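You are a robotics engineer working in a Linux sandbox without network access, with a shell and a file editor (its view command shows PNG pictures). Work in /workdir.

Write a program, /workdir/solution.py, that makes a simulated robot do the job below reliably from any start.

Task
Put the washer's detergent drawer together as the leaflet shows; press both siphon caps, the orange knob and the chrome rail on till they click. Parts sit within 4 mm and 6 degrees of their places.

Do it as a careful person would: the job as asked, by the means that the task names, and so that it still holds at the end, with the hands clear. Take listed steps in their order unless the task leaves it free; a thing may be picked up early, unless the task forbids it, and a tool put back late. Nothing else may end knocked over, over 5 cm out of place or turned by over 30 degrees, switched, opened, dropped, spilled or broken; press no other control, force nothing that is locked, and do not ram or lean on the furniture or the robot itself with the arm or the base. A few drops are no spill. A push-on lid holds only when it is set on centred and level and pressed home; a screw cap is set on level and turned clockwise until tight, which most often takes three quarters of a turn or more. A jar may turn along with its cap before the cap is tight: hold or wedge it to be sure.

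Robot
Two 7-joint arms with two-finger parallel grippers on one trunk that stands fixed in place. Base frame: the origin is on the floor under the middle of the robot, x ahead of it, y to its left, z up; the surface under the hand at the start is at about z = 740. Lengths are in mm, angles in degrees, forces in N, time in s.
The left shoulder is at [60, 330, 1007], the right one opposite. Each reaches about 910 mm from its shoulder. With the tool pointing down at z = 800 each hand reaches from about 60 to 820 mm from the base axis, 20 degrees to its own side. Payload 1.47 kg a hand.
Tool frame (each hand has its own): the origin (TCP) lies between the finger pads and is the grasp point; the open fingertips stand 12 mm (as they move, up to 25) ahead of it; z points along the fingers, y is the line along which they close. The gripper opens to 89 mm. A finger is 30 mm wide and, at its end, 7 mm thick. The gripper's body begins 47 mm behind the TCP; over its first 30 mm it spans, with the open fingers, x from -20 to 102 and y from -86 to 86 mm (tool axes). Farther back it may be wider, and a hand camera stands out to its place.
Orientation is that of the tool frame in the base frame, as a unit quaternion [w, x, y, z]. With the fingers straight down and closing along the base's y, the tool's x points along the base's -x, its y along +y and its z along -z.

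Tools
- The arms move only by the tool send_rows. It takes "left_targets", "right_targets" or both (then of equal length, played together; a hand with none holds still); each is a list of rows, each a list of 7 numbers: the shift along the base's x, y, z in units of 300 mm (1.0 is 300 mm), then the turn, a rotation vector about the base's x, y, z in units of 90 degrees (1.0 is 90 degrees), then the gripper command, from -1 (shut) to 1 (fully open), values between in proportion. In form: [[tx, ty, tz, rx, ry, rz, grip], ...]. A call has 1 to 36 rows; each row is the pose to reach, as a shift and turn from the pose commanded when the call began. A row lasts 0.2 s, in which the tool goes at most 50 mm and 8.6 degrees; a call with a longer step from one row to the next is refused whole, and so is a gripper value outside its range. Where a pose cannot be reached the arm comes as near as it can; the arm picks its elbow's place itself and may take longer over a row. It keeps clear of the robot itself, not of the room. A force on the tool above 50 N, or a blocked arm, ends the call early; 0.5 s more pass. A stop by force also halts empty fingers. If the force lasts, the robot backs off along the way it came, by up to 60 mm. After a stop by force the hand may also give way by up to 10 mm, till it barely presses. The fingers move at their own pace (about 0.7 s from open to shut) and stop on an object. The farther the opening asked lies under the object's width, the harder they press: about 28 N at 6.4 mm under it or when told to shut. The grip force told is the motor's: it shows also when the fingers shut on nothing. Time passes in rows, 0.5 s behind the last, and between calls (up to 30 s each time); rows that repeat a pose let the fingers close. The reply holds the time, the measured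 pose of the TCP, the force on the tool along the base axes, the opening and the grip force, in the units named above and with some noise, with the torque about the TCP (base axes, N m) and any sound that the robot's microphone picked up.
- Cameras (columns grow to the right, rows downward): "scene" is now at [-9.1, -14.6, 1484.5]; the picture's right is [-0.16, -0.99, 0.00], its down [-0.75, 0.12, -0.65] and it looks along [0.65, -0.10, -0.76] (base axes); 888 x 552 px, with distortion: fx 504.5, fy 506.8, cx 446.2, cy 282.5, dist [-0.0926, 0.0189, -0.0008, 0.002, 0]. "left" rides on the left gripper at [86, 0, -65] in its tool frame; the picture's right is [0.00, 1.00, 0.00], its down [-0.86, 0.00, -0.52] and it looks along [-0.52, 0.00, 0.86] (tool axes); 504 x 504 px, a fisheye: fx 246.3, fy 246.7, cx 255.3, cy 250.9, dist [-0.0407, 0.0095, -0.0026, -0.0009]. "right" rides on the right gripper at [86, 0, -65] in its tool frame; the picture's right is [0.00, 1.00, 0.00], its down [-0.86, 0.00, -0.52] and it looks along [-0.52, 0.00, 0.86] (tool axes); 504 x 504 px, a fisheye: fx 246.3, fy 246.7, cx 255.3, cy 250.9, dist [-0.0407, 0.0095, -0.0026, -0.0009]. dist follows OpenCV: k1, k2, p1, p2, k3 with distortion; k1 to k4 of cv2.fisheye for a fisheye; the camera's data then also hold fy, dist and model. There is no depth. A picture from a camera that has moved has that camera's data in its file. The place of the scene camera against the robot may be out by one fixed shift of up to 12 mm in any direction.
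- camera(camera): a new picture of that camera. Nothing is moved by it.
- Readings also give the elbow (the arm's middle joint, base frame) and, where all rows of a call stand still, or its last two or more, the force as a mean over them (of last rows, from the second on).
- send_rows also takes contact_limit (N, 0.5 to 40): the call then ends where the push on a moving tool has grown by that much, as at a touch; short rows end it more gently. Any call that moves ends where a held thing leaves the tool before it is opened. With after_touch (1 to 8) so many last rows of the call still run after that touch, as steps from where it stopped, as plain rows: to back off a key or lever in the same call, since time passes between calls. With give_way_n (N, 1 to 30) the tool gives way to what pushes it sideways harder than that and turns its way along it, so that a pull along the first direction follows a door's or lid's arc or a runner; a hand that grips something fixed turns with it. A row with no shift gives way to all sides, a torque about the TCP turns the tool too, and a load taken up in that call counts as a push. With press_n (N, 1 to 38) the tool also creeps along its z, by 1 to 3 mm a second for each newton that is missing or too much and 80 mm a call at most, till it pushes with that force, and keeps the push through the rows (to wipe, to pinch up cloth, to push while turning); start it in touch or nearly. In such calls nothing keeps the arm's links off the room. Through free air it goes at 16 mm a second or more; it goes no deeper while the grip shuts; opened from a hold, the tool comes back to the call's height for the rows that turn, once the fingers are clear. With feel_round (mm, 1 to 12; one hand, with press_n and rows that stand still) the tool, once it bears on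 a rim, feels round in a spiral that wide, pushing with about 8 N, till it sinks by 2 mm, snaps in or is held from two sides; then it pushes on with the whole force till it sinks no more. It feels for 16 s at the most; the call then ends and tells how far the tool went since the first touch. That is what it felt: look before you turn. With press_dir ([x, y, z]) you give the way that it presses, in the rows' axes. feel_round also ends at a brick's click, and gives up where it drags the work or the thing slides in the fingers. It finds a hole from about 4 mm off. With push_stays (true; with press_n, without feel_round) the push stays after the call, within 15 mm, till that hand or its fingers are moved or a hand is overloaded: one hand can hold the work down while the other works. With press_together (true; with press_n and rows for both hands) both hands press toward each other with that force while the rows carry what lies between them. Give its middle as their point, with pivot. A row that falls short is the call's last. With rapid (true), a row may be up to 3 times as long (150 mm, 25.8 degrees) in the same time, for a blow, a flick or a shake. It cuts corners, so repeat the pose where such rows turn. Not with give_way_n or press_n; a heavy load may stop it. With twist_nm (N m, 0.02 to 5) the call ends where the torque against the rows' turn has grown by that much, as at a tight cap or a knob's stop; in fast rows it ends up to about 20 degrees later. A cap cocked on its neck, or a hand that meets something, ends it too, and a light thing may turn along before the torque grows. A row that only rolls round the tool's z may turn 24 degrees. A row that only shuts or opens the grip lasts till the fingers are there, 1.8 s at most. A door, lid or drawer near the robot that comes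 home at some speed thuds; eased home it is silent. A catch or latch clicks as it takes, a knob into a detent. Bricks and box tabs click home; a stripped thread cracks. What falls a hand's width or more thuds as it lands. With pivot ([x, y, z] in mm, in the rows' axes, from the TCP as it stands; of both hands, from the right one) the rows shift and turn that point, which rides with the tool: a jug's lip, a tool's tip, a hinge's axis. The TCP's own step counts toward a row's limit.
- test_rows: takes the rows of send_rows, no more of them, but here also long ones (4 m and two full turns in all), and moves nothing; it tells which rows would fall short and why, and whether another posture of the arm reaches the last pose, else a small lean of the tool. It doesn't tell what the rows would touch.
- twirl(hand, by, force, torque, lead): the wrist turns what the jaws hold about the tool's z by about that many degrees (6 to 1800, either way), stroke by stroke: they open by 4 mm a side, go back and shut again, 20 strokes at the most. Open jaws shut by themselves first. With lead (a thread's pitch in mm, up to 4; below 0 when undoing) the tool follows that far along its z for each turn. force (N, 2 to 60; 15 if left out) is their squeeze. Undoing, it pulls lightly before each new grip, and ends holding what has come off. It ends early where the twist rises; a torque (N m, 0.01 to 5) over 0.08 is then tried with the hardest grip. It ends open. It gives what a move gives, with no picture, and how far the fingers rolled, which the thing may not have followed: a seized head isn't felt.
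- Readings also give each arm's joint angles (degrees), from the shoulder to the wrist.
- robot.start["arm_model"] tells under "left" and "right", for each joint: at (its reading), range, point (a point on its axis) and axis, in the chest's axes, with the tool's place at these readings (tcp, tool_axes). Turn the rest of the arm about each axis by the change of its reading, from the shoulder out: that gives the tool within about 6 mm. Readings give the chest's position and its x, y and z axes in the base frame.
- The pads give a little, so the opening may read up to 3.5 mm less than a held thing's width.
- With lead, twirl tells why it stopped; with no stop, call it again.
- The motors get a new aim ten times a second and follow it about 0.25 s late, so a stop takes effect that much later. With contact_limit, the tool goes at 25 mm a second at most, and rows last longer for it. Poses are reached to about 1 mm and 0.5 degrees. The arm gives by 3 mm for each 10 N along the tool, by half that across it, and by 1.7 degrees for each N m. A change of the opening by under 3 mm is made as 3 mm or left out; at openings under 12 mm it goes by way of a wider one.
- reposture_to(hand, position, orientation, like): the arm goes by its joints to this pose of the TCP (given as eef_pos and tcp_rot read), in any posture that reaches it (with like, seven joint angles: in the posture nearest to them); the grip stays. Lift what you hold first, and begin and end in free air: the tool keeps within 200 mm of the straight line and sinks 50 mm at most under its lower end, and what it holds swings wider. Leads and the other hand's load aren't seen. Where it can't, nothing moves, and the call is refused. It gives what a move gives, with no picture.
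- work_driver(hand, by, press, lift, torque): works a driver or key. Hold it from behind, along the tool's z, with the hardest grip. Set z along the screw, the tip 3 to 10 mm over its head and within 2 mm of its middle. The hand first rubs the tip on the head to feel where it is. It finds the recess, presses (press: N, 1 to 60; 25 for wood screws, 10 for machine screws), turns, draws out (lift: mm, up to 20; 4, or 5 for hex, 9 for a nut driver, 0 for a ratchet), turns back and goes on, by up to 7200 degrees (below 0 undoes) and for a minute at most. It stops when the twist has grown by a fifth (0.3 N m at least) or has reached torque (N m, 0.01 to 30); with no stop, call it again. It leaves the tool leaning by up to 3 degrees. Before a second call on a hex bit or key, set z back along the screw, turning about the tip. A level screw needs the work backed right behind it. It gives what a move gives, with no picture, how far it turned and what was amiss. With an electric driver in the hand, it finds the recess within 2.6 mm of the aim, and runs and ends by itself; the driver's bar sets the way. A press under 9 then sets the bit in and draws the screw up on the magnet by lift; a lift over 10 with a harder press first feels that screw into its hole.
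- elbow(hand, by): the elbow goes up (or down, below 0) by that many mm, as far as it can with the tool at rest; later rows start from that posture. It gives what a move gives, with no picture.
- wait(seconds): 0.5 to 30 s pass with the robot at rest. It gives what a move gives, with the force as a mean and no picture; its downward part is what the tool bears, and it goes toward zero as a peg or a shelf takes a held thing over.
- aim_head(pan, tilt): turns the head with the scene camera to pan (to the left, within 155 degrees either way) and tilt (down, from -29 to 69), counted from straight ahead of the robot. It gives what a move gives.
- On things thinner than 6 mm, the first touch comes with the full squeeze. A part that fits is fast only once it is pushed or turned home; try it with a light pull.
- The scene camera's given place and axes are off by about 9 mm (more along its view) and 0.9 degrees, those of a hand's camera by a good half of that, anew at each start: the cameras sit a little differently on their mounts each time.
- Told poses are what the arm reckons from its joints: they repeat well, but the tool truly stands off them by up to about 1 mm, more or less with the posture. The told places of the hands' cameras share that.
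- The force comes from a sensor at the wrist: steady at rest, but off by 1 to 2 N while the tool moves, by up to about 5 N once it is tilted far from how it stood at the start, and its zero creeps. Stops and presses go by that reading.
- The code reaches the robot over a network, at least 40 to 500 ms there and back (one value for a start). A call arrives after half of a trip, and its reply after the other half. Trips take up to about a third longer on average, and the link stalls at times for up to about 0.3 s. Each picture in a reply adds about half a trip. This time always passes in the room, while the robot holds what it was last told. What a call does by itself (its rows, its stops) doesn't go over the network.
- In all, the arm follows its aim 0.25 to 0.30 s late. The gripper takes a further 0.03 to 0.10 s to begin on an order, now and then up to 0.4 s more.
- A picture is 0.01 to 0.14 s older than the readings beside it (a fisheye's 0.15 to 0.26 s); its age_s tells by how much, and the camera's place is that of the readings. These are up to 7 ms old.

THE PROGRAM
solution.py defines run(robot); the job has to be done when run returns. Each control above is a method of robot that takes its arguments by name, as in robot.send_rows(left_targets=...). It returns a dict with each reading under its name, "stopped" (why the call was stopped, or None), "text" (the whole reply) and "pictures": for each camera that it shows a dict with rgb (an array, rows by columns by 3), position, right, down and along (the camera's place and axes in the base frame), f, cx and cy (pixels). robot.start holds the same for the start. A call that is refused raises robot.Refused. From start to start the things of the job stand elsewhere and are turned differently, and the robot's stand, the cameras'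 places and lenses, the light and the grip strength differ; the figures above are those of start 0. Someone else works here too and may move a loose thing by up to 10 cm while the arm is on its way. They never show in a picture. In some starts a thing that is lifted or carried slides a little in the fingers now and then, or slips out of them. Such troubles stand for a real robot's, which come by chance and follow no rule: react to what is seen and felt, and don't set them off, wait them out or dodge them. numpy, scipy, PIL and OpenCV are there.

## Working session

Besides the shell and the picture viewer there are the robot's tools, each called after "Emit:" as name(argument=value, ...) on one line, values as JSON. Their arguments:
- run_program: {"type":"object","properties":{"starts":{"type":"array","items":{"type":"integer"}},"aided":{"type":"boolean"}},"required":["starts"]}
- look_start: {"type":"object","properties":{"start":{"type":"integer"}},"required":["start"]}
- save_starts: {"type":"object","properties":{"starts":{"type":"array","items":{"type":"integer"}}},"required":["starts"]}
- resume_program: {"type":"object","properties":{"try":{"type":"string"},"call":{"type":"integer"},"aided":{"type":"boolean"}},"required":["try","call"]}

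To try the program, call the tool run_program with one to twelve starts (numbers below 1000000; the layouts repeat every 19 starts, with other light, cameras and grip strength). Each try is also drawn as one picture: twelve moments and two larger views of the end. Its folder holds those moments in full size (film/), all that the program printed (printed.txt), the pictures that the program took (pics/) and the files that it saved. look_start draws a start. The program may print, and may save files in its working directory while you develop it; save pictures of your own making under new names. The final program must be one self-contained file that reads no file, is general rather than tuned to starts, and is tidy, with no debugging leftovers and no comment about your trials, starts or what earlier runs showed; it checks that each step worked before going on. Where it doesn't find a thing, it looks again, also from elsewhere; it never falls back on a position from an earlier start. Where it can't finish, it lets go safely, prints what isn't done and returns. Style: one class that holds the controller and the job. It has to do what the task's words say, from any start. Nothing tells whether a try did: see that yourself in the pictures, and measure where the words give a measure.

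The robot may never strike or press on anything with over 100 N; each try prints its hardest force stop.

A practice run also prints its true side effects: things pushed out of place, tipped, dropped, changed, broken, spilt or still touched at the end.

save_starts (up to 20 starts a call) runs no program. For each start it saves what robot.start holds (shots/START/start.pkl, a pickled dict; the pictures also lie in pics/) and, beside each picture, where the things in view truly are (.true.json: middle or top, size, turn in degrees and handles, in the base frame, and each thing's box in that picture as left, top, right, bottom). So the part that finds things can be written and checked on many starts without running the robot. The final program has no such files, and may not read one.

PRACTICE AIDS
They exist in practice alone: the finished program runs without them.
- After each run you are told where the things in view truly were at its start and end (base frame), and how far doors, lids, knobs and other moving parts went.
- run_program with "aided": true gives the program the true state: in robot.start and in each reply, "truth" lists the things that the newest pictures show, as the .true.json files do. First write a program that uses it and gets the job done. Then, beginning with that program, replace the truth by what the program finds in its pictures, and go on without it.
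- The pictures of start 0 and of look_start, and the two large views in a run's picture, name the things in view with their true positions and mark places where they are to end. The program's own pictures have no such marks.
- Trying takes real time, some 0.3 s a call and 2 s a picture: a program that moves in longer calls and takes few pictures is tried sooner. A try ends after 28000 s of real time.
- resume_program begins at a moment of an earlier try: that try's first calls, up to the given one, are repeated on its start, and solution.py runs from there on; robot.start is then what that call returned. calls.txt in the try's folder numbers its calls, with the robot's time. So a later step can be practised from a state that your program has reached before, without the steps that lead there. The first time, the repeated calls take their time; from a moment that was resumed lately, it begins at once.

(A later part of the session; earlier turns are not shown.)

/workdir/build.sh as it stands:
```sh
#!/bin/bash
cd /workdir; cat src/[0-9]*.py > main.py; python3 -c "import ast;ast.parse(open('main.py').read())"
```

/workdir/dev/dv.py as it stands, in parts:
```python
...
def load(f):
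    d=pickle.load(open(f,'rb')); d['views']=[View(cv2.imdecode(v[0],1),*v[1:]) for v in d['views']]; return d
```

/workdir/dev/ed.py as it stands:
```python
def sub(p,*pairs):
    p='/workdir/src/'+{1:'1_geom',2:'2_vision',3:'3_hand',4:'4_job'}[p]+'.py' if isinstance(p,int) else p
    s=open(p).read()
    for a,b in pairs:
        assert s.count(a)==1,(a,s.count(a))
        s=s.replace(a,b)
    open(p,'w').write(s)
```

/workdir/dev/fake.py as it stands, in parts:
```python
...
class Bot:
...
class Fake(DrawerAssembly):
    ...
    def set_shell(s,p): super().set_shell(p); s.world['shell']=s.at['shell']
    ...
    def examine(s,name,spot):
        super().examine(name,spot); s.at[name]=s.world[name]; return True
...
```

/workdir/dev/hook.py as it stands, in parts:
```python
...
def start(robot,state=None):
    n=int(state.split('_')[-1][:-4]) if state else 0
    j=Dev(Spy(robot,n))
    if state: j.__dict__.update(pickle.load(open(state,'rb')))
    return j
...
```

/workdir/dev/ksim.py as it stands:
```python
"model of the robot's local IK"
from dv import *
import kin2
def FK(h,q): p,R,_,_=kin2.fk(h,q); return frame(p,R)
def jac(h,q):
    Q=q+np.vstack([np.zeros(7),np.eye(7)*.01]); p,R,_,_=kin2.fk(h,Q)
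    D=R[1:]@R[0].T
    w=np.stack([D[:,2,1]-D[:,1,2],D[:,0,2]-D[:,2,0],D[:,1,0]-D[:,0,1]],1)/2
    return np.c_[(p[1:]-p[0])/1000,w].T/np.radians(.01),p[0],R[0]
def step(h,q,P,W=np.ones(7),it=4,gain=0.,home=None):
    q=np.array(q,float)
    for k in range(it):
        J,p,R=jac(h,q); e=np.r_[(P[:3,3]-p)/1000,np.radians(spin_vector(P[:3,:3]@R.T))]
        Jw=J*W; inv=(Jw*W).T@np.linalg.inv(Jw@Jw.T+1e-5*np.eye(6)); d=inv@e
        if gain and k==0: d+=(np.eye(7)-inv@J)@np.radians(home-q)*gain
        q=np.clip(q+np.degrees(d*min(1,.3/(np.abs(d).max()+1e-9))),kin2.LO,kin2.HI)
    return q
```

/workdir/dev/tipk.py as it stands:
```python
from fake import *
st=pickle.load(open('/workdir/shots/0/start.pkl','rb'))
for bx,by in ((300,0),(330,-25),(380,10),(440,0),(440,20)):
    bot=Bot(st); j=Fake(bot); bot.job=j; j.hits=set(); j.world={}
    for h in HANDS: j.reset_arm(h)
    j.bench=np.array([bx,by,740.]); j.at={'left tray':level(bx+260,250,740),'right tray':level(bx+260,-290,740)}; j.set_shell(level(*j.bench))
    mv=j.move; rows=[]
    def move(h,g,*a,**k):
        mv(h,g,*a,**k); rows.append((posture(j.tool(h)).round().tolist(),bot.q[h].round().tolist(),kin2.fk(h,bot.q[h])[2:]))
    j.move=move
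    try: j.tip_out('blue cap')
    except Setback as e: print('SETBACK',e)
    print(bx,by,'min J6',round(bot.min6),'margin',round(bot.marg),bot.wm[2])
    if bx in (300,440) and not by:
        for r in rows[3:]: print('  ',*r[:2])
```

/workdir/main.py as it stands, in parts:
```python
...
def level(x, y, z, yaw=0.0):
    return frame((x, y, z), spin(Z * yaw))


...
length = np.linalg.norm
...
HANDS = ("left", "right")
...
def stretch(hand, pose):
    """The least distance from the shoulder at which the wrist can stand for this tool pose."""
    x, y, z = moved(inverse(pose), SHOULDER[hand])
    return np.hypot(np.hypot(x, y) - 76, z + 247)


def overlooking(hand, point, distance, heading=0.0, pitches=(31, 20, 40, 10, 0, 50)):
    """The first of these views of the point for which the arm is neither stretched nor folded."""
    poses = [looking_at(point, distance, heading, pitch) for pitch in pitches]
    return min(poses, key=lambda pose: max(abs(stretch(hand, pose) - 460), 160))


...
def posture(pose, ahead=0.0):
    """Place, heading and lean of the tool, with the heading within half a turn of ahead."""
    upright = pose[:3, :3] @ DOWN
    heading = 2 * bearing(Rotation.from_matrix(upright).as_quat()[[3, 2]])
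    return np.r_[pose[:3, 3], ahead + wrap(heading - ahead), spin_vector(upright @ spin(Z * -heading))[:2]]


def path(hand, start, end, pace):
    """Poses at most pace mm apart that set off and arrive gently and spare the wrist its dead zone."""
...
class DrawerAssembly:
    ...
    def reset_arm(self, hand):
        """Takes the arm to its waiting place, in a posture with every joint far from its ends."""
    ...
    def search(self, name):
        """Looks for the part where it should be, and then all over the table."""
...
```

```bash
cd /workdir && cat dev/fake.py; cat dev/ed.py; cat fk.sh sm.sh
```

```text
"kinematics-only run of the whole job"
from ksim import *
import main,io,contextlib,time
class Refused(Exception): pass
class Bot:
    Refused=Refused
    def __init__(s,st):
        s.q={h:np.array(st[f'{h}_joint angles'],float) for h in HANDS}; s.gap={h:89. for h in HANDS}; s.t=0; s.log=[]; s.start=s.read(); s.job=None; s.min6=180; s.marg=180
    def read(s,text=''):
        r=dict(text=text,stopped=None,time=s.t)
        for h in HANDS:
            P=FK(h,s.q[h]); r[f'{h}_eef_pos']=P[:3,3]; r[f'{h}_tcp_rot']=np.roll(Rotation.from_matrix(P[:3,:3]).as_quat(),1); r[f'{h}_finger_gap']=s.gap[h]; r[f'{h}_joint angles']=s.q[h]
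        return r
    def send_rows(s,contact_limit=None,press_n=None,**k):
        (key,rows),=k.items(); h=key.split('_')[0]; A=FK(h,s.q[h]); last=A; j=s.job
        if len(rows)>36: raise Refused('too many rows')
        s.t+=.2*len(rows)+.9
        s.gap[h]=j.held.width if j.holding(h) and j.opening[h]<j.held.width else j.opening[h]
        for r in rows:
            P=frame(A[:3,3]+np.array(r[:3])*300,spin(np.array(r[3:6])*90)@A[:3,:3]); d=(P-last)[:3,3]; w=spin_vector(P@inverse(last))
            if length(d)>50.01 or length(w)>8.61: raise Refused(f'long step {length(d):.0f} {length(w):.1f}')
            n=1+int(max(length(d)/20,length(w)/4))
            for i in range(n): s.q[h]=step(h,s.q[h],nudged(last,np.r_[d,w]*(i+1)/n,last[:3,3]),it=2 if i==n-1 else 1)
            last=P; Q=FK(h,s.q[h]); q=s.q[h]
            if j.bench is not None:
                if q[5]<s.min6: s.min6=q[5]; s.w6=(h,where(),posture(Q).round())
                if kin2.margin(q)<s.marg: s.marg=kin2.margin(q); s.wm=(h,where(),q.round(),posture(Q).round())
            if length((Q-P)[:3,3])>3 or length(spin_vector(Q@inverse(P)))>2:
                print('   short',h,where(),q.round(),posture(P).round()); return s.read('out of reach')
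            if not contact_limit and len(rows)>2: j.check(h,Q)
        return s.read()
    def reposture_to(s,hand,position,orientation,like):
        R=Rotation.from_quat(np.roll(orientation,-1)).as_matrix(); qs=kin2.ik(hand,np.array(position),R); q=qs[np.argmin(length(qs-like,axis=1))]
        s.q[hand]=step(hand,q,frame(position,R)); s.t+=4; return s.read()
def where():
    f=sys._getframe(); n=[]
    while f:
        if f.f_code.co_filename.endswith('main.py'): n.append(f.f_code.co_name)
        f=f.f_back
    return '<'.join(x for x in n if x not in('send','move','persist','run','assemble','fit_part'))
class Fake(DrawerAssembly):
    drops=(); hits=None
    def check(s,h,P):
        if s.bench is None or 'bring_shell' in (w:=where()) or 'tip_out' in w: return
        o=OTHER[h]; O=FK(o,s.robot.q[o])
        if length((O-P)[:3,3])<450:
            a,b=gripper(round(s.robot.gap[h])),gripper(round(s.robot.gap[o])); c=clearance(moved(inverse(O)@P,a.points),b.planes).min()
            if c<(1 if 'hand_over' in w else 15) and (w,'hands') not in s.hits: s.hits.add((w,'hands')); print('   hands near',w,round(c),h,posture(P).round(),posture(O).round())
        if P[2,3]>s.table+140: return
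        at,s.at=s.at,s.world
        for n in s.world:
            if not(s.held and s.held.name==n) and s.room(P,s.robot.gap[h],[n])<-1.5 and (w,n) not in s.hits: s.hits.add((w,n)); print('   gripper hits',n,w,round(s.room(P,s.robot.gap[h],[n])))
        s.at=at
    def picture(s,c): return None
    def look_around(s):
        for h in HANDS: s.reset_arm(h)
        s.at.update({n:s.world[n] for n in('shell','left tray','right tray')}); s.bench=s.bench0
    def find_shell(s,hand): s.travel(hand,overlooking(hand,moved(s.at['shell'],Z*50),230),gap=OPEN)
    def set_shell(s,p): super().set_shell(p); s.world['shell']=s.at['shell']
    def align(s,*a): pass
    def refit_shell(s,*a): pass
    def measure(s): pass
    def find_in_hand(s,v): return True
    def observe(s,view,centre,wanted):
        for n in PARTS:
            if n not in s.fitted and length((moved(s.world[n],SHAPES[n].centre)-centre)[:2])<200 and (n!='rail' or n==wanted) and (n not in s.fallen or n in s.at): s.at[n]=s.world[n]
        return wanted and .9*(length((moved(s.world[wanted],SHAPES[wanted].centre)-centre)[:2])<200)
    def sightings(s,name,view,centre):
        c=moved(s.world[name],SHAPES[name].centre); return [c] if length((c-centre)[:2])<200 else []
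    def patches(s,*a): return []
    def guesses(s,*a): return []
    def examine(s,name,spot):
        super().examine(name,spot); s.at[name]=s.world[name]; return True
    def touch(s,hand,shift,force,pace=2):
        w=sys._getframe(1).f_code.co_name; z=s.tool(hand)[2,3]; stop=None
        if w=='feel_table': stop=790+fingertip(0)-z
        if w=='shell_in_hand' and force==4: stop=-35
        if w in('put_down','let_go'): stop=s.table-moved(s.held_pose(),SHAPES[s.held.name].corners)[:,2].min()
        if w=='drag': stop=-10
        if w=='put_in': stop=(s.seat(s.held.name)-s.held_pose())[2,3]
        if w=='press': l=sys._getframe(1).f_locals; stop=l['home'][2,3]-z; s.clicked=True
        hit=stop is not None and stop>shift[2]
        super().touch(hand,Z*stop if hit else shift,force,pace); return hit
    def close_on(s,hand,name,tool,held,width):
        s.touch(hand,(tool-s.tool(hand))[:3,3],5,pace=4); s.opening[hand]=width-10; s.robot.gap[hand]=width; s.reading=s.robot.read(); s.held=Hold(hand,name,held,width); s.lifts+=1
        if VERB: print('  grasp',name,hand,'x',round(bearing((tool@held)[:3,0])),'up',(tool@held)[2,2].round(1),posture(tool).round(),width,s.robot.q[hand].round())
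    def drag(s,n):
        super().drag(n); print('  drag',(s.at[n]-s.world[n])[:3,3].round()); s.world[n]=s.at[n]
    def release(s,m):
        n=s.held.name; s.world[n]=s.held_pose()
        if m<10: s.world[n]=s.seat(n)
        elif 'cap' in n and abs(s.world[n][2,2])<.5: pass
        super().release(m)
    def put_in(s):
        n=s.held.name
        if n in s.drops:
            s.drops.remove(n); s.rise(s.held.hand); p=s.held_pose(); s.robot.gap[s.held.hand]=0; s.opening[s.held.hand]=0; s.held=None; s.fallen.add(n)
            turn=RESTS[n][s.rng.integers(len(RESTS[n]))]; t=s.rng.uniform(0,.8); c=s.origin[n][:3,3]*(1-t)+t*s.seat(n)[:3,3]
            s.world[n]=scatter(s,n,turn,lambda:c+s.rng.normal(0,50,3)); s.at[n]=s.world[n]
            print('  dropped',n,turn,moved(s.world[n],SHAPES[n].centre).round(),round(bearing(s.world[n][:3,0])),round(bearing(s.world[n][:3,2]))); raise Setback('drop')
        super().put_in()
    def calibrate(s,hand):
        with contextlib.suppress(AttributeError): super().calibrate(hand)
    def inspect(s):
        with contextlib.suppress(AttributeError): super().inspect()
RESTS={'blue cap':[Y*86]*4+[X*0,X*180],'gate':[X*85,X*-85,X*85,X*180,Y*90],'insert':[X*90,Y*90,X*90,Y*90,X*180,X*0],'knob':[X*0,X*180,X*90],'cover':[X*0,X*0,X*180],'panel':[X*90,X*-90,X*-80],'rail':[X*0,X*180,X*90]}
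RESTS['pink cap']=RESTS['blue cap']; RESTS['divider']=RESTS['gate']
def scatter(s,n,turn,spot):
    at,s.at=s.at,s.world
    while True:
        c=spot(); P=level(c[0],c[1],0,s.rng.uniform(0,360))@resting(n,turn); P=s.settled(n,P); pts=moved(P,SHAPES[n].points)
        if c[0]<s.bench0[0]-130: continue
        if all(clearance(moved(inverse(Q),pts+Z*.5),SHAPES[m].planes).min()>(0 if 'tray' in m else 2) for m,Q in s.world.items() if m!=n) and not(np.abs(moved(inverse(s.world['shell']),c)[:2])<(80,100)).all(): s.at=at; return P
main.ATTEMPTS=4; VERB=0; LIM6=7; LIMM=15
def trial(seed,drops=(),parts=None):
    lay=seed%19; st=pickle.load(open(f'/workdir/shots/{lay}/start.pkl','rb')); T=truth(lay); bot=Bot(st); j=Fake(bot); bot.job=j; j.hits=set(); j.lifts=0
    j.rng=np.random.default_rng(seed); W=j.world={}
    for side,ref,off in (('right','rail',(0,-15)),('left','knob',(-70,-50))):
        t=T.get(f'{side} tray'); W[f'{side} tray']=level(*t['centre'][:2],740,t['yaw']) if t else level(*T[ref]['centre'][:2],740,T[ref]['yaw'])@frame((off[0]*-1,off[1]*(1 if side=='right' else -1),0))
    W['shell']=level(*T['shell']['centre'][:2],740,T['shell']['yaw'])@frame((0,9,0))
    for n in PARTS:
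        if 'cap' not in n: W[n]=tpose(n,T[n]) if n in T else W['left tray']@frame((-70,-50,4))
    j.bench0=np.array([min(430,min(moved(W[f'{h} tray'],TRAY.corners)[:,0].min() for h in HANDS)-j.rng.uniform(125,170)),j.rng.uniform(-35,10),740])
    for n in PARTS:
        if 'cap' in n: W[n]=scatter(j,n,PARTS[n].rest,lambda:moved(W['left tray'],(j.rng.uniform(-100,100),j.rng.uniform(-95,45),0)))
    j.origin=dict(W); j.drops=list(drops); out=io.StringIO(); t0=time.time()
    if parts is not None:
        for n in PARTS:
            if n==parts[0]: break
            j.pre=getattr(j,'pre',[])+[n]
    with contextlib.redirect_stdout(out):
        if parts is None: j.run()
        else:
            j.look_around(); j.set_shell(level(*j.bench)); j.fitted=list(getattr(j,'pre',[])); j.set_shell(j.at['shell']); W.update({n:j.seat(n) for n in j.fitted})
            try:
                for n in parts: j.persist(j.fit_part,n)
            except Setback: print('FAILED')
    o=[l for l in out.getvalue().split('\n') if l and 'put together' not in l and 'Setback: drop' not in l]
    if VERB or bot.min6<LIM6: o.append(f'  J6 {bot.w6}')
    if VERB or bot.marg<LIMM: o.append(f'  margin {bot.wm}')
    print(f'{seed} bench {j.bench0[0]:.0f} t={bot.t:.0f} lifts {j.lifts} minJ6 {bot.min6:.0f} margin {bot.marg:.0f} cpu {time.time()-t0:.0f}',*list(dict.fromkeys(o))[:30 if VERB else 9],sep='\n ' if len(o)>1 else ' ',flush=True)
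if __name__=='__main__':
    a=sys.argv; VERB='-v' in a; a=[x for x in a if x!='-v']
    for seed in range(int(a[1]),int(a[2])):
        trial(seed,a[4].split(',') if len(a)>4 else (),a[3].split(',') if len(a)>3 and a[3]!='all' else None)
def sub(p,*pairs):
    p='/workdir/src/'+{1:'1_geom',2:'2_vision',3:'3_hand',4:'4_job'}[p]+'.py' if isinstance(p,int) else p
    s=open(p).read()
    for a,b in pairs:
        assert s.count(a)==1,(a,s.count(a))
        s=s.replace(a,b)
    open(p,'w').write(s)
#!/bin/bash
# fk.sh first last [parts] [drops]: fake runs on two cpus
m=$(( ($1+$2)/2 )); cd /workdir
OMP_NUM_THREADS=1 python3 dev/fake.py $1 $m $3 $4 > /tmp/f1.txt 2>&1 &
OMP_NUM_THREADS=1 python3 dev/fake.py $m $2 $3 $4 > /tmp/f2.txt 2>&1; wait
cat /tmp/f1.txt /tmp/f2.txt | sed -E 's/ +short (left|right) reset_arm<prepare \[[^]]*\] \[[^]]*\]//; s/array//g; s/ +/ /g; s/\. / /g' | grep -v '^ *$' | cut -c1-200
#!/bin/bash
# short summary of a run's logs
cd /workdir; python3 - "$@" <<'PY'
import sys,re,glob
for d in sorted(glob.glob(f'runs/{sys.argv[1]}*')):
    o=[]
    for l in open(d+'/log.txt'):
        if m:=re.match(r'== (.*?):',l): o.append('|'+m[1].split()[0].upper())
        elif m:=re.search(r' close [a-z ]+ (l|r)(?:eft|ight) \[.*?\] ([\d.]+)',l): o.append(m[1]+m[2])
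        elif m:=re.search(r' down \w+ \[.* ([-\d.]+) *\]',l): o.append('v'+str(round(float(m[1]))))
        elif 'slipped' in l: o.append('SLIP')
        elif m:=re.match(r'Setback: (?:the )?(.*)',l): o.append('{'+m[1][:34]+'}')
        elif m:=re.search(r'\d+ (drag|put_down|tip_out) ',l): o.append(m[1])
        elif m:=re.search(r' examine .*\] (False) \[',l): o.append('x')
        elif re.search('out of reach|Error|FAILED|force on the tool passed',l): o.append('<'+re.search(r'out of reach|\w*Error|FAILED|force on',l)[0]+'>')
    print(d[5:]+':',*o)
PY
```

```bash
cd /workdir && python3 - <<'E'
import sys; sys.path.insert(0,'dev')
from ed import sub
sub(4,("self.bench + (-20, -180, 0)","self.bench + (-20, -310, 0)"),("spot + (60, -60, 0))","spot + (60, 50, 0))"))
E
./build.sh; cd dev && timeout 500 python3 tipk.py
cat > sweepk.py <<'E'
from fake import *
st=pickle.load(open('/workdir/shots/0/start.pkl','rb'))
rng=np.random.default_rng(int(sys.argv[1]))
for bx,by in ((300,0),(310,0),(330,-25),(380,10),(440,0)):
  for rep in range(2):
    bot=Bot(st); j=Fake(bot); bot.job=j; j.hits=set(); j.world={}
    for h in HANDS: j.reset_arm(h)
    j.bench=np.array([bx,by,740.]); j.at={'left tray':level(bx+260,250,740),'right tray':level(bx+260,-290,740)}; j.set_shell(level(*j.bench))
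    j.sightings=lambda *a:[]; j.can_tip=lambda:False; j.fallen.add('gate'); j.at['gate']=level(bx+rng.uniform(-50,300),rng.uniform(-300,300),740)
    try: j.search('gate')
    except Setback as e: print(bx,by,e,'t',round(bot.t),'margin',round(bot.marg),bot.wm[2:])
E
timeout 500 python3 sweepk.py 0
```

```text
300 0 min J6 32 margin 12 [-10. -51.   8. 169.  16.  63.  77.]
   [303.0, -7.0, 829.0, -0.0, 0.0, -0.0] [17.0, 1.0, 36.0, 141.0, -1.0, 38.0, 54.0]
   [303.0, -7.0, 889.0, -0.0, 0.0, -0.0] [17.0, -8.0, 36.0, 138.0, 6.0, 49.0, 48.0]
   [280.0, -310.0, 890.0, -90.0, 0.0, -0.0] [-10.0, -52.0, 16.0, 169.0, 14.0, 63.0, 84.0]
   [280.0, -310.0, 890.0, -90.0, 90.0, 0.0] [-10.0, 22.0, -37.0, 145.0, 48.0, 111.0, 3.0]
   [280.0, -310.0, 892.0, -90.0, 105.0, 0.0] [-16.0, 37.0, -30.0, 139.0, 48.0, 123.0, -6.0]
   [280.0, -310.0, 935.0, -90.0, 115.0, 0.0] [-18.0, 36.0, -27.0, 139.0, 47.0, 132.0, -6.0]
   [280.0, -310.0, 981.0, -90.0, 128.0, 0.0] [-20.0, 37.0, -23.0, 140.0, 47.0, 142.0, -7.0]
   [280.0, -310.0, 890.0, -90.0, 0.0, -0.0] [-11.0, -52.0, 17.0, 169.0, 15.0, 63.0, 83.0]
   [303.0, -7.0, 889.0, -0.0, 0.0, -0.0] [15.0, -8.0, 38.0, 138.0, 7.0, 49.0, 48.0]
   [303.0, -7.0, 829.0, -0.0, 0.0, -0.0] [14.0, 1.0, 39.0, 141.0, -1.0, 38.0, 54.0]
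330 -25 min J6 32 margin 16 [-13. -42.  13. 165.  10.  57.  80.]
380 10 min J6 36 margin 24 [ -5. -28.   5. 157.  14.  52.  81.]
440 0 min J6 39 margin 35 [ -2. -15.   4. 146.   5.  49.  88.]
   [443.0, -7.0, 829.0, -0.0, 0.0, -0.0] [20.0, 18.0, 21.0, 120.0, -9.0, 44.0, 47.0]
   [443.0, -7.0, 889.0, -0.0, 0.0, -0.0] [19.0, 12.0, 22.0, 117.0, -6.0, 52.0, 44.0]
   [420.0, -310.0, 890.0, -90.0, 0.0, -0.0] [-2.0, -15.0, 6.0, 146.0, 2.0, 49.0, 92.0]
   [420.0, -310.0, 890.0, -90.0, 90.0, -0.0] [-17.0, 30.0, -18.0, 125.0, 62.0, 111.0, 18.0]
   [420.0, -310.0, 892.0, -90.0, 105.0, 0.0] [-22.0, 41.0, -14.0, 120.0, 65.0, 122.0, 14.0]
   [420.0, -310.0, 935.0, -90.0, 115.0, -0.0] [-24.0, 41.0, -11.0, 121.0, 67.0, 130.0, 15.0]
   [420.0, -310.0, 981.0, -90.0, 128.0, 0.0] [-26.0, 41.0, -7.0, 123.0, 71.0, 139.0, 17.0]
   [420.0, -310.0, 890.0, -90.0, -0.0, 0.0] [-6.0, -15.0, 9.0, 146.0, 3.0, 49.0, 91.0]
   [443.0, -7.0, 889.0, -0.0, 0.0, -0.0] [16.0, 12.0, 26.0, 117.0, -7.0, 52.0, 45.0]
   [443.0, -7.0, 829.0, -0.0, 0.0, -0.0] [17.0, 18.0, 24.0, 120.0, -11.0, 44.0, 48.0]
440 20 min J6 40 margin 35 [  1. -15.   1. 146.  12.  49.  84.]
300 0 the gate is not to be seen t 75 margin 18 (array([ 14., -45.,  -7., 163., -17.,  31.,  20.]), array([ 418., -291.,  979.,    0.,    0.,  -31.]))
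300 0 the gate is not to be seen t 80 margin 11 (array([  4., -55.,   7., 170.,   6.,  55.,   5.]), array([ 306., -290.,  910.,    0.,    0.,   -9.]))
310 0 the gate is not to be seen t 78 margin 18 (array([  8., -44.,  -1., 163.,  -9.,  30.,  14.]), array([ 420., -291.,  979.,    0.,    0.,  -31.]))
310 0 the gate is not to be seen t 75 margin 24 (array([ -2., -34.,  -4., 157.,  -2.,  56.,  -4.]), array([344., 360., 906.,   0.,   0.,  -0.]))
330 -25 the gate is not to be seen t 69 margin 18 (array([  8., -43.,  -2., 163.,  -9.,  29.,  13.]), array([ 425., -297.,  979.,    0.,    0.,  -31.]))
330 -25 the gate is not to be seen t 70 margin 21 (array([ 26., -32., -18., 160., -21.,  35.,  26.]), array([ 405., -275.,  908.,    0.,    0.,  -17.]))
380 10 the gate is not to be seen t 61 margin 32 (array([-35., -16.,  16., 149.,  20.,  30., -35.]), array([ 459., -457.,  908.,    0.,   -0.,  -18.]))
380 10 the gate is not to be seen t 66 margin 32 (array([-11., -16.,  -8., 149.,   8.,  29., -26.]), array([ 459., -457.,  908.,    0.,   -0.,  -18.]))
440 0 the gate is not to be seen t 78 margin 31 (array([ 56., -31., -26., 150., -31.,  47.,  51.]), array([ 398., -170.,  950.,    0.,    0.,  -17.]))
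440 0 the gate is not to be seen t 77 margin 16 (array([ 10., -45.,   7., 165.,  -7.,  30.,  21.]), array([ 407., -251.,  969.,    0.,    0.,  -31.]))
```

```bash
cd /workdir && sed -n 120,134p runs/029_start6/calls.txt | cut -c1-330
```

```text
120 247.3 s send_rows
121 247.5 s camera
122 251.9 s send_rows
123 252.0 s camera
124 254.8 s send_rows
125 259.3 s send_rows
126 259.4 s camera
127 261.4 s send_rows
128 261.6 s camera
129 264.2 s send_rows
130 266.3 s send_rows
131 267.9 s reposture_to
132 271.0 s send_rows
133 272.7 s reposture_to
134 276.0 s send_rows
```

```bash
cd /workdir/dev && cat > sweepk.py <<'E'
from fake import *
st=pickle.load(open('/workdir/shots/0/start.pkl','rb'))
rng=np.random.default_rng(int(sys.argv[1]))
for bx,by in ((300,0),(310,0),(310,0),(330,-25),(380,10),(440,0)):
  for rep in range(int(sys.argv[2])):
    bot=Bot(st); j=Fake(bot); bot.job=j; j.hits=set(); j.world={}
    for h in HANDS: j.reset_arm(h)
    j.bench=np.array([bx,by,740.]); j.at={'left tray':level(bx+260,250,740),'right tray':level(bx+260,-290,740)}; j.set_shell(level(*j.bench))
    false=[np.array([bx+rng.uniform(-50,400),rng.uniform(-350,300),770]) for _ in range(4)]
    j.sightings=lambda n,v,c:[f for f in false if length(f-c)<220]; j.can_tip=lambda:False; j.fallen.add('gate'); j.at['gate']=level(bx+rng.uniform(-50,300),rng.uniform(-300,300),740)
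    j.observe=lambda *a:0
    j.examine=lambda n,s:DrawerAssembly.examine(j,n,s)
    try: j.search('gate')
    except Setback as e: print(bx,by,e,'t',round(bot.t),'margin',round(bot.marg),bot.wm[1:])
E
(OMP_NUM_THREADS=1 timeout 500 python3 sweepk.py 0 3 > /tmp/a.txt &  OMP_NUM_THREADS=1 timeout 500 python3 sweepk.py 1 3 > /tmp/b.txt; wait); cat /tmp/a.txt /tmp/b.txt | sed -E 's/array//g; s/ +/ /g; s/\. / /g' | cut -c1-200
```

```text
300 0 the gate is not to be seen t 147 margin 12 ('travel<examine<search', ([-22., -60., 9., 169., 8., 71., 92.]), ([ 254., -375., 910., -113., -0., -0.]))
300 0 the gate is not to be seen t 147 margin 20 ('reset_arm<straighten<make_way<hand_for<look_down<search', ([ 13., -47., 19., 161., 6., 46., 24.]), ([ 347., -190., 957., 0., 0., -20.]))
300 0 the gate is not to be seen t 174 margin 12 ('travel<examine<search', ([ 43., -60., -15., 169., -14., 71., -87.]), ([ 240., -238., 910., 127., 0., 0.]))
310 0 the gate is not to be seen t 151 margin 20 ('reset_arm<straighten<make_way<hand_for<look_down<search', ([ 11., -46., 11., 161., 2., 46., 19.]), ([ 365., -227., 965., 0., 0., -20.]))
310 0 the gate is not to be seen t 138 margin 18 ('reset_arm<straighten<make_way<hand_for<look_down<examine<search', ([ 8., -44., -1., 163., -9., 30., 14.]), ([ 420., -291., 979., 0., 0., -31.]))
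310 0 the gate is not to be seen t 158 margin 17 ('travel<look_down<search', ([ 4., -37., 5., 164., 2., 39., 7.]), ([ 379., -290., 908., 0., 0., -14.]))
310 0 the gate is not to be seen t 168 margin 21 ('travel<look_down<search', ([ 14., -35., -3., 160., -4., 48., 14.]), ([ 362., -276., 907., 0., 0., -7.]))
310 0 the gate is not to be seen t 147 margin 24 ('travel<look_down<search', ([ -2., -34., -4., 157., -3., 56., -4.]), ([ 344., -360., 906., 0., 0., -0.]))
310 0 the gate is not to be seen t 161 margin 18 ('reset_arm<straighten<make_way<hand_for<look_down<examine<search', ([ 9., -44., -2., 163., -10., 30., 14.]), ([ 420., -291., 979., 0., 0., -31.]))
330 -25 the gate is not to be seen t 123 margin 18 ('travel<examine<search', ([ 47., -45., -10., 163., -8., 62., -94.]), ([ 258., 186., 910., -138., -0., -0.]))
330 -25 the gate is not to be seen t 165 margin 7 ('reset_arm<straighten<make_way<hand_for<look_down<examine<search', ([ -26., -23., 15., 133., 6., 69., -168.]), ([ 420., 380., 1000., -154., -0., -0.]
330 -25 the gate is not to be seen t 150 margin 21 ('travel<look_down<search', ([ 6., -37., 6., 160., 3., 51., 9.]), ([ 348., -275., 910., 0., 0., -5.]))
380 10 the gate is not to be seen t 156 margin 17 ('reset_arm<straighten<make_way<hand_for<look_down<search', ([ -53., -29., 38., 132., 18., 72., -158.]), ([ 420., 380., 1000., -134., -0., -0.]))
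380 10 the gate is not to be seen t 170 margin 21 ('reset_arm<straighten<make_way<hand_for<examine<search', ([-14., -45., 4., 160., 14., 35., -20.]), ([ 420., 380., 1000., 0., 0., -31.]))
 short left reset_arm<straighten<make_way<hand_for<look_down<search [-34 -7 70 138 -30 23 63.] [482 57 921 0 0 -31.]
380 10 the gate is not to be seen t 155 margin 24 ('reset_arm<straighten<make_way<hand_for<look_down<search', ([ 9., -40., 6., 157., -2., 44., 15.]), ([397., 254., 971., -0., -0., -20.]))
440 0 the gate is not to be seen t 160 margin 16 ('reset_arm<straighten<make_way<hand_for<look_down<search', ([ 6., -45., 11., 165., -0., 29., 16.]), ([ 407., -251., 969., 0., 0., -31.]))
440 0 the gate is not to be seen t 156 margin 31 ('travel<park<make_way<hand_for<look_down<search', ([ 51., -30., -21., 150., -27., 46., 48.]), ([ 398., -170., 950., 0., 0., -17.]))
440 0 the gate is not to be seen t 140 margin 30 ('travel<look_down<search', ([ 24., -25., 11., 151., -11., 37., 43.]), ([ 394., -129., 941., -0., 0., -20.]))
300 0 the gate is not to be seen t 164 margin 16 ('travel<look_down<search', ([ 3., -34., 18., 165., 5., 24., 16.]), ([ 406., -233., 912., -0., -0., -25.]))
300 0 the gate is not to be seen t 151 margin 22 ('reset_arm<straighten<make_way<hand_for<look_down<search', ([ 19., -50., -28., 159., -30., 38., 12.]), ([ 420., -380., 1000., 0., 0., -31.]))
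300 0 the gate is not to be seen t 164 margin 17 ('reset_arm<straighten<make_way<hand_for<look_down<examine<search', ([ 8., -45., -1., 164., -9., 30., 14.]), ([ 418., -291., 979., 0., 0., -31.]))
310 0 the gate is not to be seen t 166 margin 20 ('reset_arm<straighten<make_way<hand_for<look_down<search', ([ 10., -46., 13., 161., 3., 46., 18.]), ([ 365., -227., 965., 0., 0., -20.]))
310 0 the gate is not to be seen t 166 margin 18 ('reset_arm<straighten<make_way<hand_for<look_down<examine<search', ([ 8., -44., -1., 163., -9., 30., 14.]), ([ 420., -291., 979., 0., 0., -31.]))
310 0 the gate is not to be seen t 171 margin 19 ('travel<look_down<search', ([ -5., -46., 29., 162., 23., 56., 74.]), ([ 319., -221., 912., -68., 0., -7.]))
310 0 the gate is not to be seen t 154 margin 18 ('reset_arm<straighten<make_way<hand_for<look_down<search', ([ 8., -44., -1., 163., -9., 30., 14.]), ([ 420., -291., 979., 0., 0., -31.]))
310 0 the gate is not to be seen t 152 margin 20 ('reset_arm<straighten<make_way<hand_for<look_down<search', ([ 10., -46., 13., 161., 3., 46., 18.]), ([ 365., -227., 965., 0., 0., -20.]))
310 0 the gate is not to be seen t 137 margin 24 ('travel<look_down<search', ([ -9., -34., 3., 157., 2., 56., -8.]), ([344., 360., 906., 0., 0., 0.]))
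330 -25 the gate is not to be seen t 152 margin 27 ('travel<look_down<search', ([-12., -29., 10., 154., 6., 55., -6.]), ([364., 335., 906., 0., 0., 0.]))
330 -25 the gate is not to be seen t 154 margin 21 ('reset_arm<straighten<make_way<hand_for<look_down<search', ([-19., -45., 9., 160., 21., 36., -25.]), ([ 420., 380., 1000., 0., -0., -31.]))
330 -25 the gate is not to be seen t 148 margin 27 ('travel<look_down<search', ([-13., -30., 12., 154., 7., 55., -7.]), ([364., 335., 906., -0., -0., -0.]))
380 10 the gate is not to be seen t 156 margin 20 ('reset_arm<straighten<make_way<hand_for<look_down<search', ([ -4., -45., -6., 161., 0., 34., -10.]), ([ 420., -380., 1000., -0., -0., -31.]))
380 10 the gate is not to be seen t 158 margin 10 ('reset_arm<straighten<make_way<hand_for<look_down<examine<search', ([ -39., -25., 27., 133., 12., 70., -165.]), ([ 420., 380., 1000., -147., -0., -0.
380 10 the gate is not to be seen t 146 margin 24 ('reset_arm<straighten<make_way<hand_for<look_down<examine<search', ([ -48., -27., 34., 132., 16., 71., -151.]), ([ 420., 380., 1000., -129., -0., -0.
440 0 the gate is not to be seen t 153 margin 16 ('reset_arm<straighten<make_way<hand_for<look_down<examine<search', ([ 10., -45., 7., 165., -7., 30., 21.]), ([ 407., -251., 969., 0., 0., -31.]))
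440 0 the gate is not to be seen t 128 margin 29 ('travel<park<make_way<hand_for<look_down<search', ([ 9., -28., 27., 152., 1., 36., 34.]), ([ 394., -129., 941., -0., 0., -20.]))
440 0 the gate is not to be seen t 145 margin 20 ('reset_arm<straighten<make_way<hand_for<look_down<search', ([ 0., -46., -11., 161., -5., 34., -6.]), ([ 420., -380., 1000., 0., 0., -31.]))
```

```bash
cd /workdir/dev && ls ../runs/029_start6/pics | sed -n 1,200p | tr '\n' ' ' | cut -c1-1500; python3 - <<'E'
from dv import *
import glob,json
st=pickle.load(open('/workdir/runs/029_start6/state_44.pkl','rb')); print(st['bench'])
for f in sorted(glob.glob('/workdir/runs/029_start6/pics/*.json'))[20:60]:
    d=json.load(open(f)); print(f[-22:],np.round(d['position']),np.round(d['along'],2))
b=st['bench']
for x,y in product((-20,150,320),range(-540,400,180)):
    c=b+(x,y,0); h='left' if c[1]>0 else 'right'; P=overlooking(h,c,270); print(c,h,posture(P).round(),round(stretch(h,P)))
E
```

```text
000_left.json 000_left.png 000_right.json 000_right.png 000_scene.json 000_scene.png 008_scene.json 008_scene.png 011_right.json 011_right.png 015_right.json 015_right.png 030_right.json 030_right.png 038_right.json 038_right.png 040_right.json 040_right.png 043_right.json 043_right.png 045_right.json 045_right.png 051_left.json 051_left.png 053_left.json 053_left.png 056_left.json 056_left.png 058_left.json 058_left.png 061_left.json 061_left.png 065_left.json 065_left.png 075_left.json 075_left.png 076_right.json 076_right.png 078_left.json 078_left.png 079_right.json 079_right.png 097_right.json 097_right.png 100_left.json 100_left.png 105_left.json 105_left.png 108_left.json 108_left.png 110_left.json 110_left.png 112_left.json 112_left.png 116_left.json 116_left.png 121_left.json 121_left.png 123_left.json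 123_left.png 126_left.json 126_left.png 129_right.json 129_right.png 134_right.json 134_right.png 137_left.json 137_left.png 140_right.json 140_right.png 142_left.json 142_left.png 144_right.json 144_right.png 146_right.json 146_right.png 149_right.json 149_right.png 151_right.json 151_right.png 153_right.json 153_right.png 157_right.json 157_right.png 159_left.json 159_left.png 167_right.json 167_right.png 170_left.json 170_left.png 172_left.json 172_left.png 174_left.json 174_left.png 177_left.json 177_left.png 179_left.json 179_left.png 183_left.json 183_left.png 186_left.json 186_left.png 188_left.json 188_left.png 190_left.json 190_left.png 192_left.json 192_left.
[310.   0. 740.]
t6/pics/079_right.json [ 610. -165.  914.] [-0.42  0.85 -0.31]
t6/pics/097_right.json [ 355.    1. 1016.] [-0.2   0.   -0.98]
rt6/pics/100_left.json [ 365.   22. 1032.] [-0.19  0.   -0.98]
rt6/pics/105_left.json [ 413.   58. 1022.] [-0.36  0.   -0.93]
rt6/pics/108_left.json [372. 170. 976.] [-0.23 -0.46 -0.86]
rt6/pics/110_left.json [402. -33. 976.] [-0.36  0.37 -0.86]
rt6/pics/112_left.json [201.   9. 974.] [ 0.48  0.21 -0.85]
rt6/pics/116_left.json [ 467.   84. 1022.] [-0.36 -0.   -0.93]
rt6/pics/121_left.json [409. 202. 976.] [-0.17 -0.49 -0.86]
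rt6/pics/123_left.json [467.   6. 974.] [-0.41  0.32 -0.85]
rt6/pics/126_left.json [262.  20. 976.] [ 0.44  0.27 -0.86]
t6/pics/129_right.json [ 344.   -0. 1005.] [-0.2   0.   -0.98]
t6/pics/134_right.json [ 462.   -0. 1010.] [-0.01  0.01 -1.  ]
rt6/pics/137_left.json [430. 179. 971.] [-0.52 -0.   -0.86]
t6/pics/140_right.json [ 431. -180.  971.] [-0.52 -0.   -0.86]
rt6/pics/142_left.json [559. 180. 990.] [-0.37 -0.   -0.93]
t6/pics/144_right.json [ 559. -180.  991.] [-0.36  0.   -0.93]
t6/pics/146_right.json [ 623. -328. 1036.] [-0.19 -0.   -0.98]
t6/pics/149_right.json [ 527. -211.  976.] [ 0.17 -0.48 -0.86]
t6/pics/151_right.json [ 695. -328.  975.] [-0.52 -0.01 -0.85]
t6/pics/153_right.json [ 526. -446.  975.] [ 0.18  0.49 -0.85]
t6/pics/157_right.json [ 632.    0. 1011.] [ 0.   -0.01 -1.  ]
rt6/pics/159_left.json [430. 359. 970.] [-0.52  0.   -0.86]
t6/pics/167_right.json [ 355.    0. 1016.] [-0.19  0.   -0.98]
rt6/pics/170_left.json [ 602.  229. 1012.] [-0.  0. -1.]
rt6/pics/172_left.json [ 666.  194. 1040.] [-0.01  0.   -1.  ]
rt6/pics/174_left.json [648. 318. 976.] [ 0.07 -0.51 -0.86]
rt6/pics/177_left.json [786. 167. 975.] [-0.51  0.12 -0.85]
rt6/pics/179_left.json [597.  90. 975.] [ 0.28  0.44 -0.85]
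rt6/pics/183_left.json [ 632.  180. 1010.] [-0.01  0.   -1.  ]
rt6/pics/186_left.json [ 673.  159. 1041.] [ 0.  0. -1.]
rt6/pics/188_left.json [661. 283. 975.] [ 0.04 -0.51 -0.86]
rt6/pics/190_left.json [792. 125. 975.] [-0.5   0.14 -0.85]
rt6/pics/192_left.json [598.  57. 975.] [ 0.3   0.42 -0.86]
rt6/pics/197_left.json [ 631.  360. 1010.] [-0.  0. -1.]
rt6/pics/199_left.json [557. 181. 992.] [-0.36 -0.   -0.93]
rt6/pics/201_left.json [ 448.   80. 1021.] [-0.37  0.   -0.93]
rt6/pics/203_left.json [392. 196. 975.] [-0.18 -0.48 -0.86]
rt6/pics/206_left.json [444.  -1. 975.] [-0.39  0.34 -0.85]
rt6/pics/208_left.json [239.  19. 975.] [ 0.45  0.25 -0.86]
[ 290. -540.  740.] right [ 344. -540.  906.    0.    0.    0.] 313
[ 290. -360.  740.] right [ 344. -360.  906.    0.    0.    0.] 255
[ 290. -180.  740.] right [ 344. -180.  906.    0.    0.    0.] 285
[290.   0. 740.] right [284.   0. 914.   0.   0. -20.] 311
[290. 180. 740.] left [344. 180. 906.   0.   0.   0.] 285
[290. 360. 740.] left [344. 360. 906.   0.   0.   0.] 255
[ 460. -540.  740.] right [ 454. -540.  914.    0.    0.  -20.] 323
[ 460. -360.  740.] right [ 484. -360.  913.    0.    0.  -10.] 336
[ 460. -180.  740.] right [ 484. -180.  913.    0.    0.  -10.] 362
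[460.   0. 740.] right [421.   0. 910.   0.   0. -31.] 344
[460. 180. 740.] left [484. 180. 913.   0.   0. -10.] 362
[460. 360. 740.] left [484. 360. 913.   0.   0. -10.] 336
[ 630. -540.  740.] right [ 591. -540.  910.    0.    0.  -31.] 396
[ 630. -360.  740.] right [ 591. -360.  910.    0.    0.  -31.] 348
[ 630. -180.  740.] right [ 591. -180.  910.    0.    0.  -31.] 372
[630.   0. 740.] right [591.   0. 910.   0.   0. -31.] 460
[630. 180. 740.] left [591. 180. 910.   0.   0. -31.] 372
[630. 360. 740.] left [591. 360. 910.   0.   0. -31.] 348
```

```bash
cd /workdir && python3 - <<'E'
import sys; sys.path.insert(0,'dev')
from ed import sub
sub(4,("""                if all(length(spot - other) > 30 for other in examined):
""","""                on_table = spot[0] > self.bench[0] - 140
                if on_table and all(length(spot - other) > 30 for other in examined):
"""))
E
./build.sh
```

```text
(no output)
```

Emit:
run_program(starts=[4,5,6,7])

```text
start 4: the program ran to its end; ended at 649 s after 338 calls; force stops 0; side effects: none; picture: runs/030_start4/film.png
truly, at the start (base frame, mm): detergent drawer shell middle [650.0, -44.0, 769.0], turned 96.0 degrees; liquid gate middle [710.0, 147.0, 775.0], turned -89.0 degrees; drawer divider middle [708.0, 267.0, 775.0], turned -89.0 degrees; prewash insert middle [603.0, -241.0, 773.0], turned -91.0 degrees; softener cover middle [599.0, -376.0, 756.0], turned -1.0 degrees; drawer front panel middle [735.0, -314.0, 782.0], turned -91.0 degrees; blue siphon cap middle [564.0, 220.0, 757.0], turned 29.0 degrees; pink siphon cap middle [571.0, 115.0, 756.0], turned 69.0 degrees; release knob middle [598.0, 276.0, 752.0], turned -89.0 degrees; chrome grip rail middle [671.0, -313.0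, 751.0], turned -91.0 degrees; hand towel middle [616.0, -759.0, 1173.0], its own corners [[495.0, -762.0, 1045.0], [734.0, -769.0, 1047.0], [732.0, -746.0, 1055.0], [498.0, -751.0, 1056.0]], 6% lying open; drawer insert tray middle [649.0, 206.0, 749.0], turned -89.0 degrees
truly, at the end (base frame, mm): detergent drawer shell middle [381.0, -8.0, 769.0], turned 0.0 degrees; liquid gate middle [332.0, -5.0, 775.0], turned 0.0 degrees; drawer divider middle [709.0, 267.0, 775.0], turned -89.0 degrees; prewash insert middle [603.0, -241.0, 773.0], turned -91.0 degrees; softener cover middle [599.0, -376.0, 756.0], turned -1.0 degrees; drawer front panel middle [735.0, -314.0, 782.0], turned -91.0 degrees; blue siphon cap middle [384.0, 61.0, 779.0], turned -61.0 degrees; pink siphon cap middle [434.0, 61.0, 779.0], turned 109.0 degrees; release knob middle [598.0, 276.0, 752.0], turned -89.0 degrees; chrome grip rail middle [671.0, -313.0, 751.0], turned -91.0 degrees; drawer front tray middle [656.0, -312.0, 749.0], turned -91.0 degrees; drawer insert tray middle [649.0, 206.0, 749.0], turned -89.0 degrees
Setback: the blue cap slipped out of the fingers.
Setback: the blue cap had to be tipped out of the shell.
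Setback: the pink cap slipped out of the fingers.
Setback: the gate slipped out of the fingers.

start 5: the program ran to its end; ended at 1178 s after 547 calls; force stops 0; side effects: dose gate on the floor; picture: runs/030_start5/film.png
truly, at the start (base frame, mm): detergent drawer shell middle [686.0, -68.0, 769.0], turned -91.0 degrees; liquid gate middle [779.0, 124.0, 775.0], turned -80.0 degrees; drawer divider middle [758.0, 242.0, 775.0], turned -80.0 degrees; prewash insert middle [663.0, -269.0, 773.0], turned -95.0 degrees; softener cover middle [651.0, -403.0, 756.0], turned -5.0 degrees; drawer front panel middle [790.0, -350.0, 782.0], turned -95.0 degrees; blue siphon cap middle [644.0, 111.0, 756.0], turned -22.0 degrees; pink siphon cap middle [629.0, 178.0, 757.0], turned -122.0 degrees; release knob middle [648.0, 233.0, 752.0], turned -80.0 degrees; chrome grip rail middle [726.0, -344.0, 751.0], turned -95.0 degrees; drawer front tray middle [711.0, -343.0, 749.0], turned -95.0 degrees
truly, at the end (base frame, mm): detergent drawer shell middle [432.0, -5.0, 769.0], turned -1.0 degrees; drawer divider middle [758.0, 242.0, 775.0], turned -80.0 degrees; prewash insert middle [663.0, -269.0, 773.0], turned -95.0 degrees; softener cover middle [651.0, -403.0, 756.0], turned -5.0 degrees; drawer front panel middle [790.0, -350.0, 782.0], turned -95.0 degrees; blue siphon cap middle [436.0, 64.0, 779.0], turned -81.0 degrees; pink siphon cap middle [486.0, 63.0, 779.0], turned 48.0 degrees; release knob middle [648.0, 233.0, 752.0], turned -80.0 degrees; chrome grip rail middle [726.0, -344.0, 751.0], turned -95.0 degrees; drawer front tray middle [711.0, -343.0, 749.0], turned -95.0 degrees; drawer insert tray middle [710.0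, 172.0, 749.0], turned -80.0 degrees
Setback: the pink cap slipped out of the fingers.
Setback: the gate slipped out of the fingers.
Setback: the gate is not to be seen.
Setback: the gate is not to be seen.
Setback: the gate is not to be seen.
Setback: the gate is not to be seen.
Setback: the gate is not to be seen.
FAILED gate

start 6: the program ran to its end; ended at 1489 s after 758 calls; force stops 6, the hardest at 73 N; side effects: dose gate is still touched; picture: runs/030_start6/film.png
truly, at the start (base frame, mm): detergent drawer shell middle [576.0, -14.0, 769.0], turned 82.0 degrees; liquid gate middle [661.0, 172.0, 775.0], turned -90.0 degrees; drawer divider middle [661.0, 292.0, 775.0], turned -90.0 degrees; prewash insert middle [553.0, -207.0, 773.0], turned -84.0 degrees; softener cover middle [568.0, -342.0, 756.0], turned 6.0 degrees; drawer front panel middle [694.0, -262.0, 782.0], turned -84.0 degrees; blue siphon cap middle [521.0, 204.0, 757.0], turned 124.0 degrees; pink siphon cap middle [574.0, 250.0, 757.0], turned 14.0 degrees; release knob middle [551.0, 302.0, 752.0], turned -90.0 degrees; chrome grip rail middle [630.0, -269.0, 751.0], turned -84.0 degrees; drawer insert tray middle [601.0, 232.0, 749.0], turned -90.0 degrees
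truly, at the end (base frame, mm): detergent drawer shell middle [363.0, -6.0, 769.0], turned 0.0 degrees; liquid gate middle [130.0, -21.0, 745.0], turned 16.0 degrees; drawer divider middle [661.0, 292.0, 775.0], turned -90.0 degrees; prewash insert middle [553.0, -206.0, 773.0], turned -84.0 degrees; softener cover middle [568.0, -342.0, 756.0], turned 6.0 degrees; drawer front panel middle [694.0, -262.0, 782.0], turned -84.0 degrees; blue siphon cap middle [366.0, 63.0, 779.0], turned 143.0 degrees; pink siphon cap middle [415.0, 63.0, 779.0], turned -169.0 degrees; release knob middle [551.0, 302.0, 752.0], turned -90.0 degrees; chrome grip rail middle [636.0, -269.0, 751.0], turned -88.0 degrees; drawer front tray middle [615.0, -271.0, 749.0], turned -84.0 degrees; drawer insert tray middle [601.0, 232.0, 749.0], turned -90.0 degrees; hand towel middle [566.0, -709.0, 1173.0], its own corners [[445.0, -712.0, 1045.0], [684.0, -719.0, 1047.0], [682.0, -696.0, 1055.0], [448.0, -701.0, 1056.0]], 6% lying open
Setback: stopped in row 5 (right hand): the force on the tool passed its limit at 70 N (the readings are from 
Setback: the gate slipped out of the fingers.
Setback: stopped in row 5 (right hand): the force on the tool passed its limit at 61 N (the readings are from 
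Setback: stopped in row 5 (right hand): the arm was blocked; the commanded pose is now the measured one.
Setback: stopped in row 5 (right hand): the arm was blocked; the commanded pose is now the measured one.
Setback: stopped in row 5 (right hand): the force on the tool passed its limit at 70 N (the readings are from 
Setback: stopped in row 5 (right hand): the force on the tool passed its limit at 73 N (the readings are from 
FAILED gate

start 7: the program ran to its end; ended at 799 s after 370 calls; force stops 0; side effects: none; picture: runs/030_start7/film.png
truly, at the start (base frame, mm): detergent drawer shell middle [510.0, -32.0, 769.0], turned 94.0 degrees; liquid gate middle [671.0, 159.0, 775.0], turned -92.0 degrees; drawer divider middle [675.0, 279.0, 775.0], turned -92.0 degrees; prewash insert middle [567.0, -206.0, 773.0], turned -100.0 degrees; softener cover middle [543.0, -338.0, 756.0], turned -10.0 degrees; drawer front panel middle [686.0, -298.0, 782.0], turned -100.0 degrees; blue siphon cap middle [602.0, 151.0, 757.0], turned 154.0 degrees; pink siphon cap middle [531.0, 173.0, 757.0], turned 132.0 degrees; release knob middle [566.0, 293.0, 752.0], turned -92.0 degrees; chrome grip rail middle [623.0, -287.0, 751.0], turned -100.0 degrees; drawer insert tray middle [613.0, 222.0, 749.0], turned -92.0 degrees; small red t-shirt middle [859.0, 249.0, 764.0], its own corners (two of the hem, then the upper outer ends) [[866.0, 220.0, 741.0], [878.0, 242.0, 741.0], [836.0, 299.0, 741.0], [939.0, 233.0, 747.0]], the middle of its top edge [798.0, 249.0, 750.0], 23% lying open; drawer front tray middle [609.0, -284.0, 749.0], turned -100.0 degrees
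truly, at the end (base frame, mm): detergent drawer shell middle [353.0, -8.0, 769.0], turned 1.0 degrees; liquid gate middle [304.0, -4.0, 775.0], turned 1.0 degrees; drawer divider middle [675.0, 279.0, 775.0], turned -92.0 degrees; prewash insert middle [567.0, -206.0, 773.0], turned -100.0 degrees; softener cover middle [543.0, -338.0, 756.0], turned -10.0 degrees; drawer front panel middle [687.0, -298.0, 782.0], turned -100.0 degrees; blue siphon cap middle [355.0, 62.0, 779.0], turned 128.0 degrees; pink siphon cap middle [405.0, 62.0, 779.0], turned -159.0 degrees; release knob middle [565.0, 294.0, 752.0], turned -92.0 degrees; chrome grip rail middle [624.0, -287.0, 751.0], turned -100.0 degrees; drawer front tray middle [609.0, -284.0, 749.0], turned -100.0 degrees; drawer insert tray middle [613.0, 222.0, 749.0], turned -92.0 degrees; hand towel middle [566.0, -709.0, 1173.0], its own corners [[445.0, -712.0, 1045.0], [684.0, -719.0, 1047.0], [682.0, -696.0, 1055.0], [448.0, -701.0, 1056.0]], 6% lying open
Setback: the blue cap slipped out of the fingers.
Setback: the pink cap slipped out of the fingers.
Setback: the pink cap had to be tipped out of the shell.
Setback: the pink cap slipped out of the fingers.
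Setback: the gate slipped out of the fingers.
```

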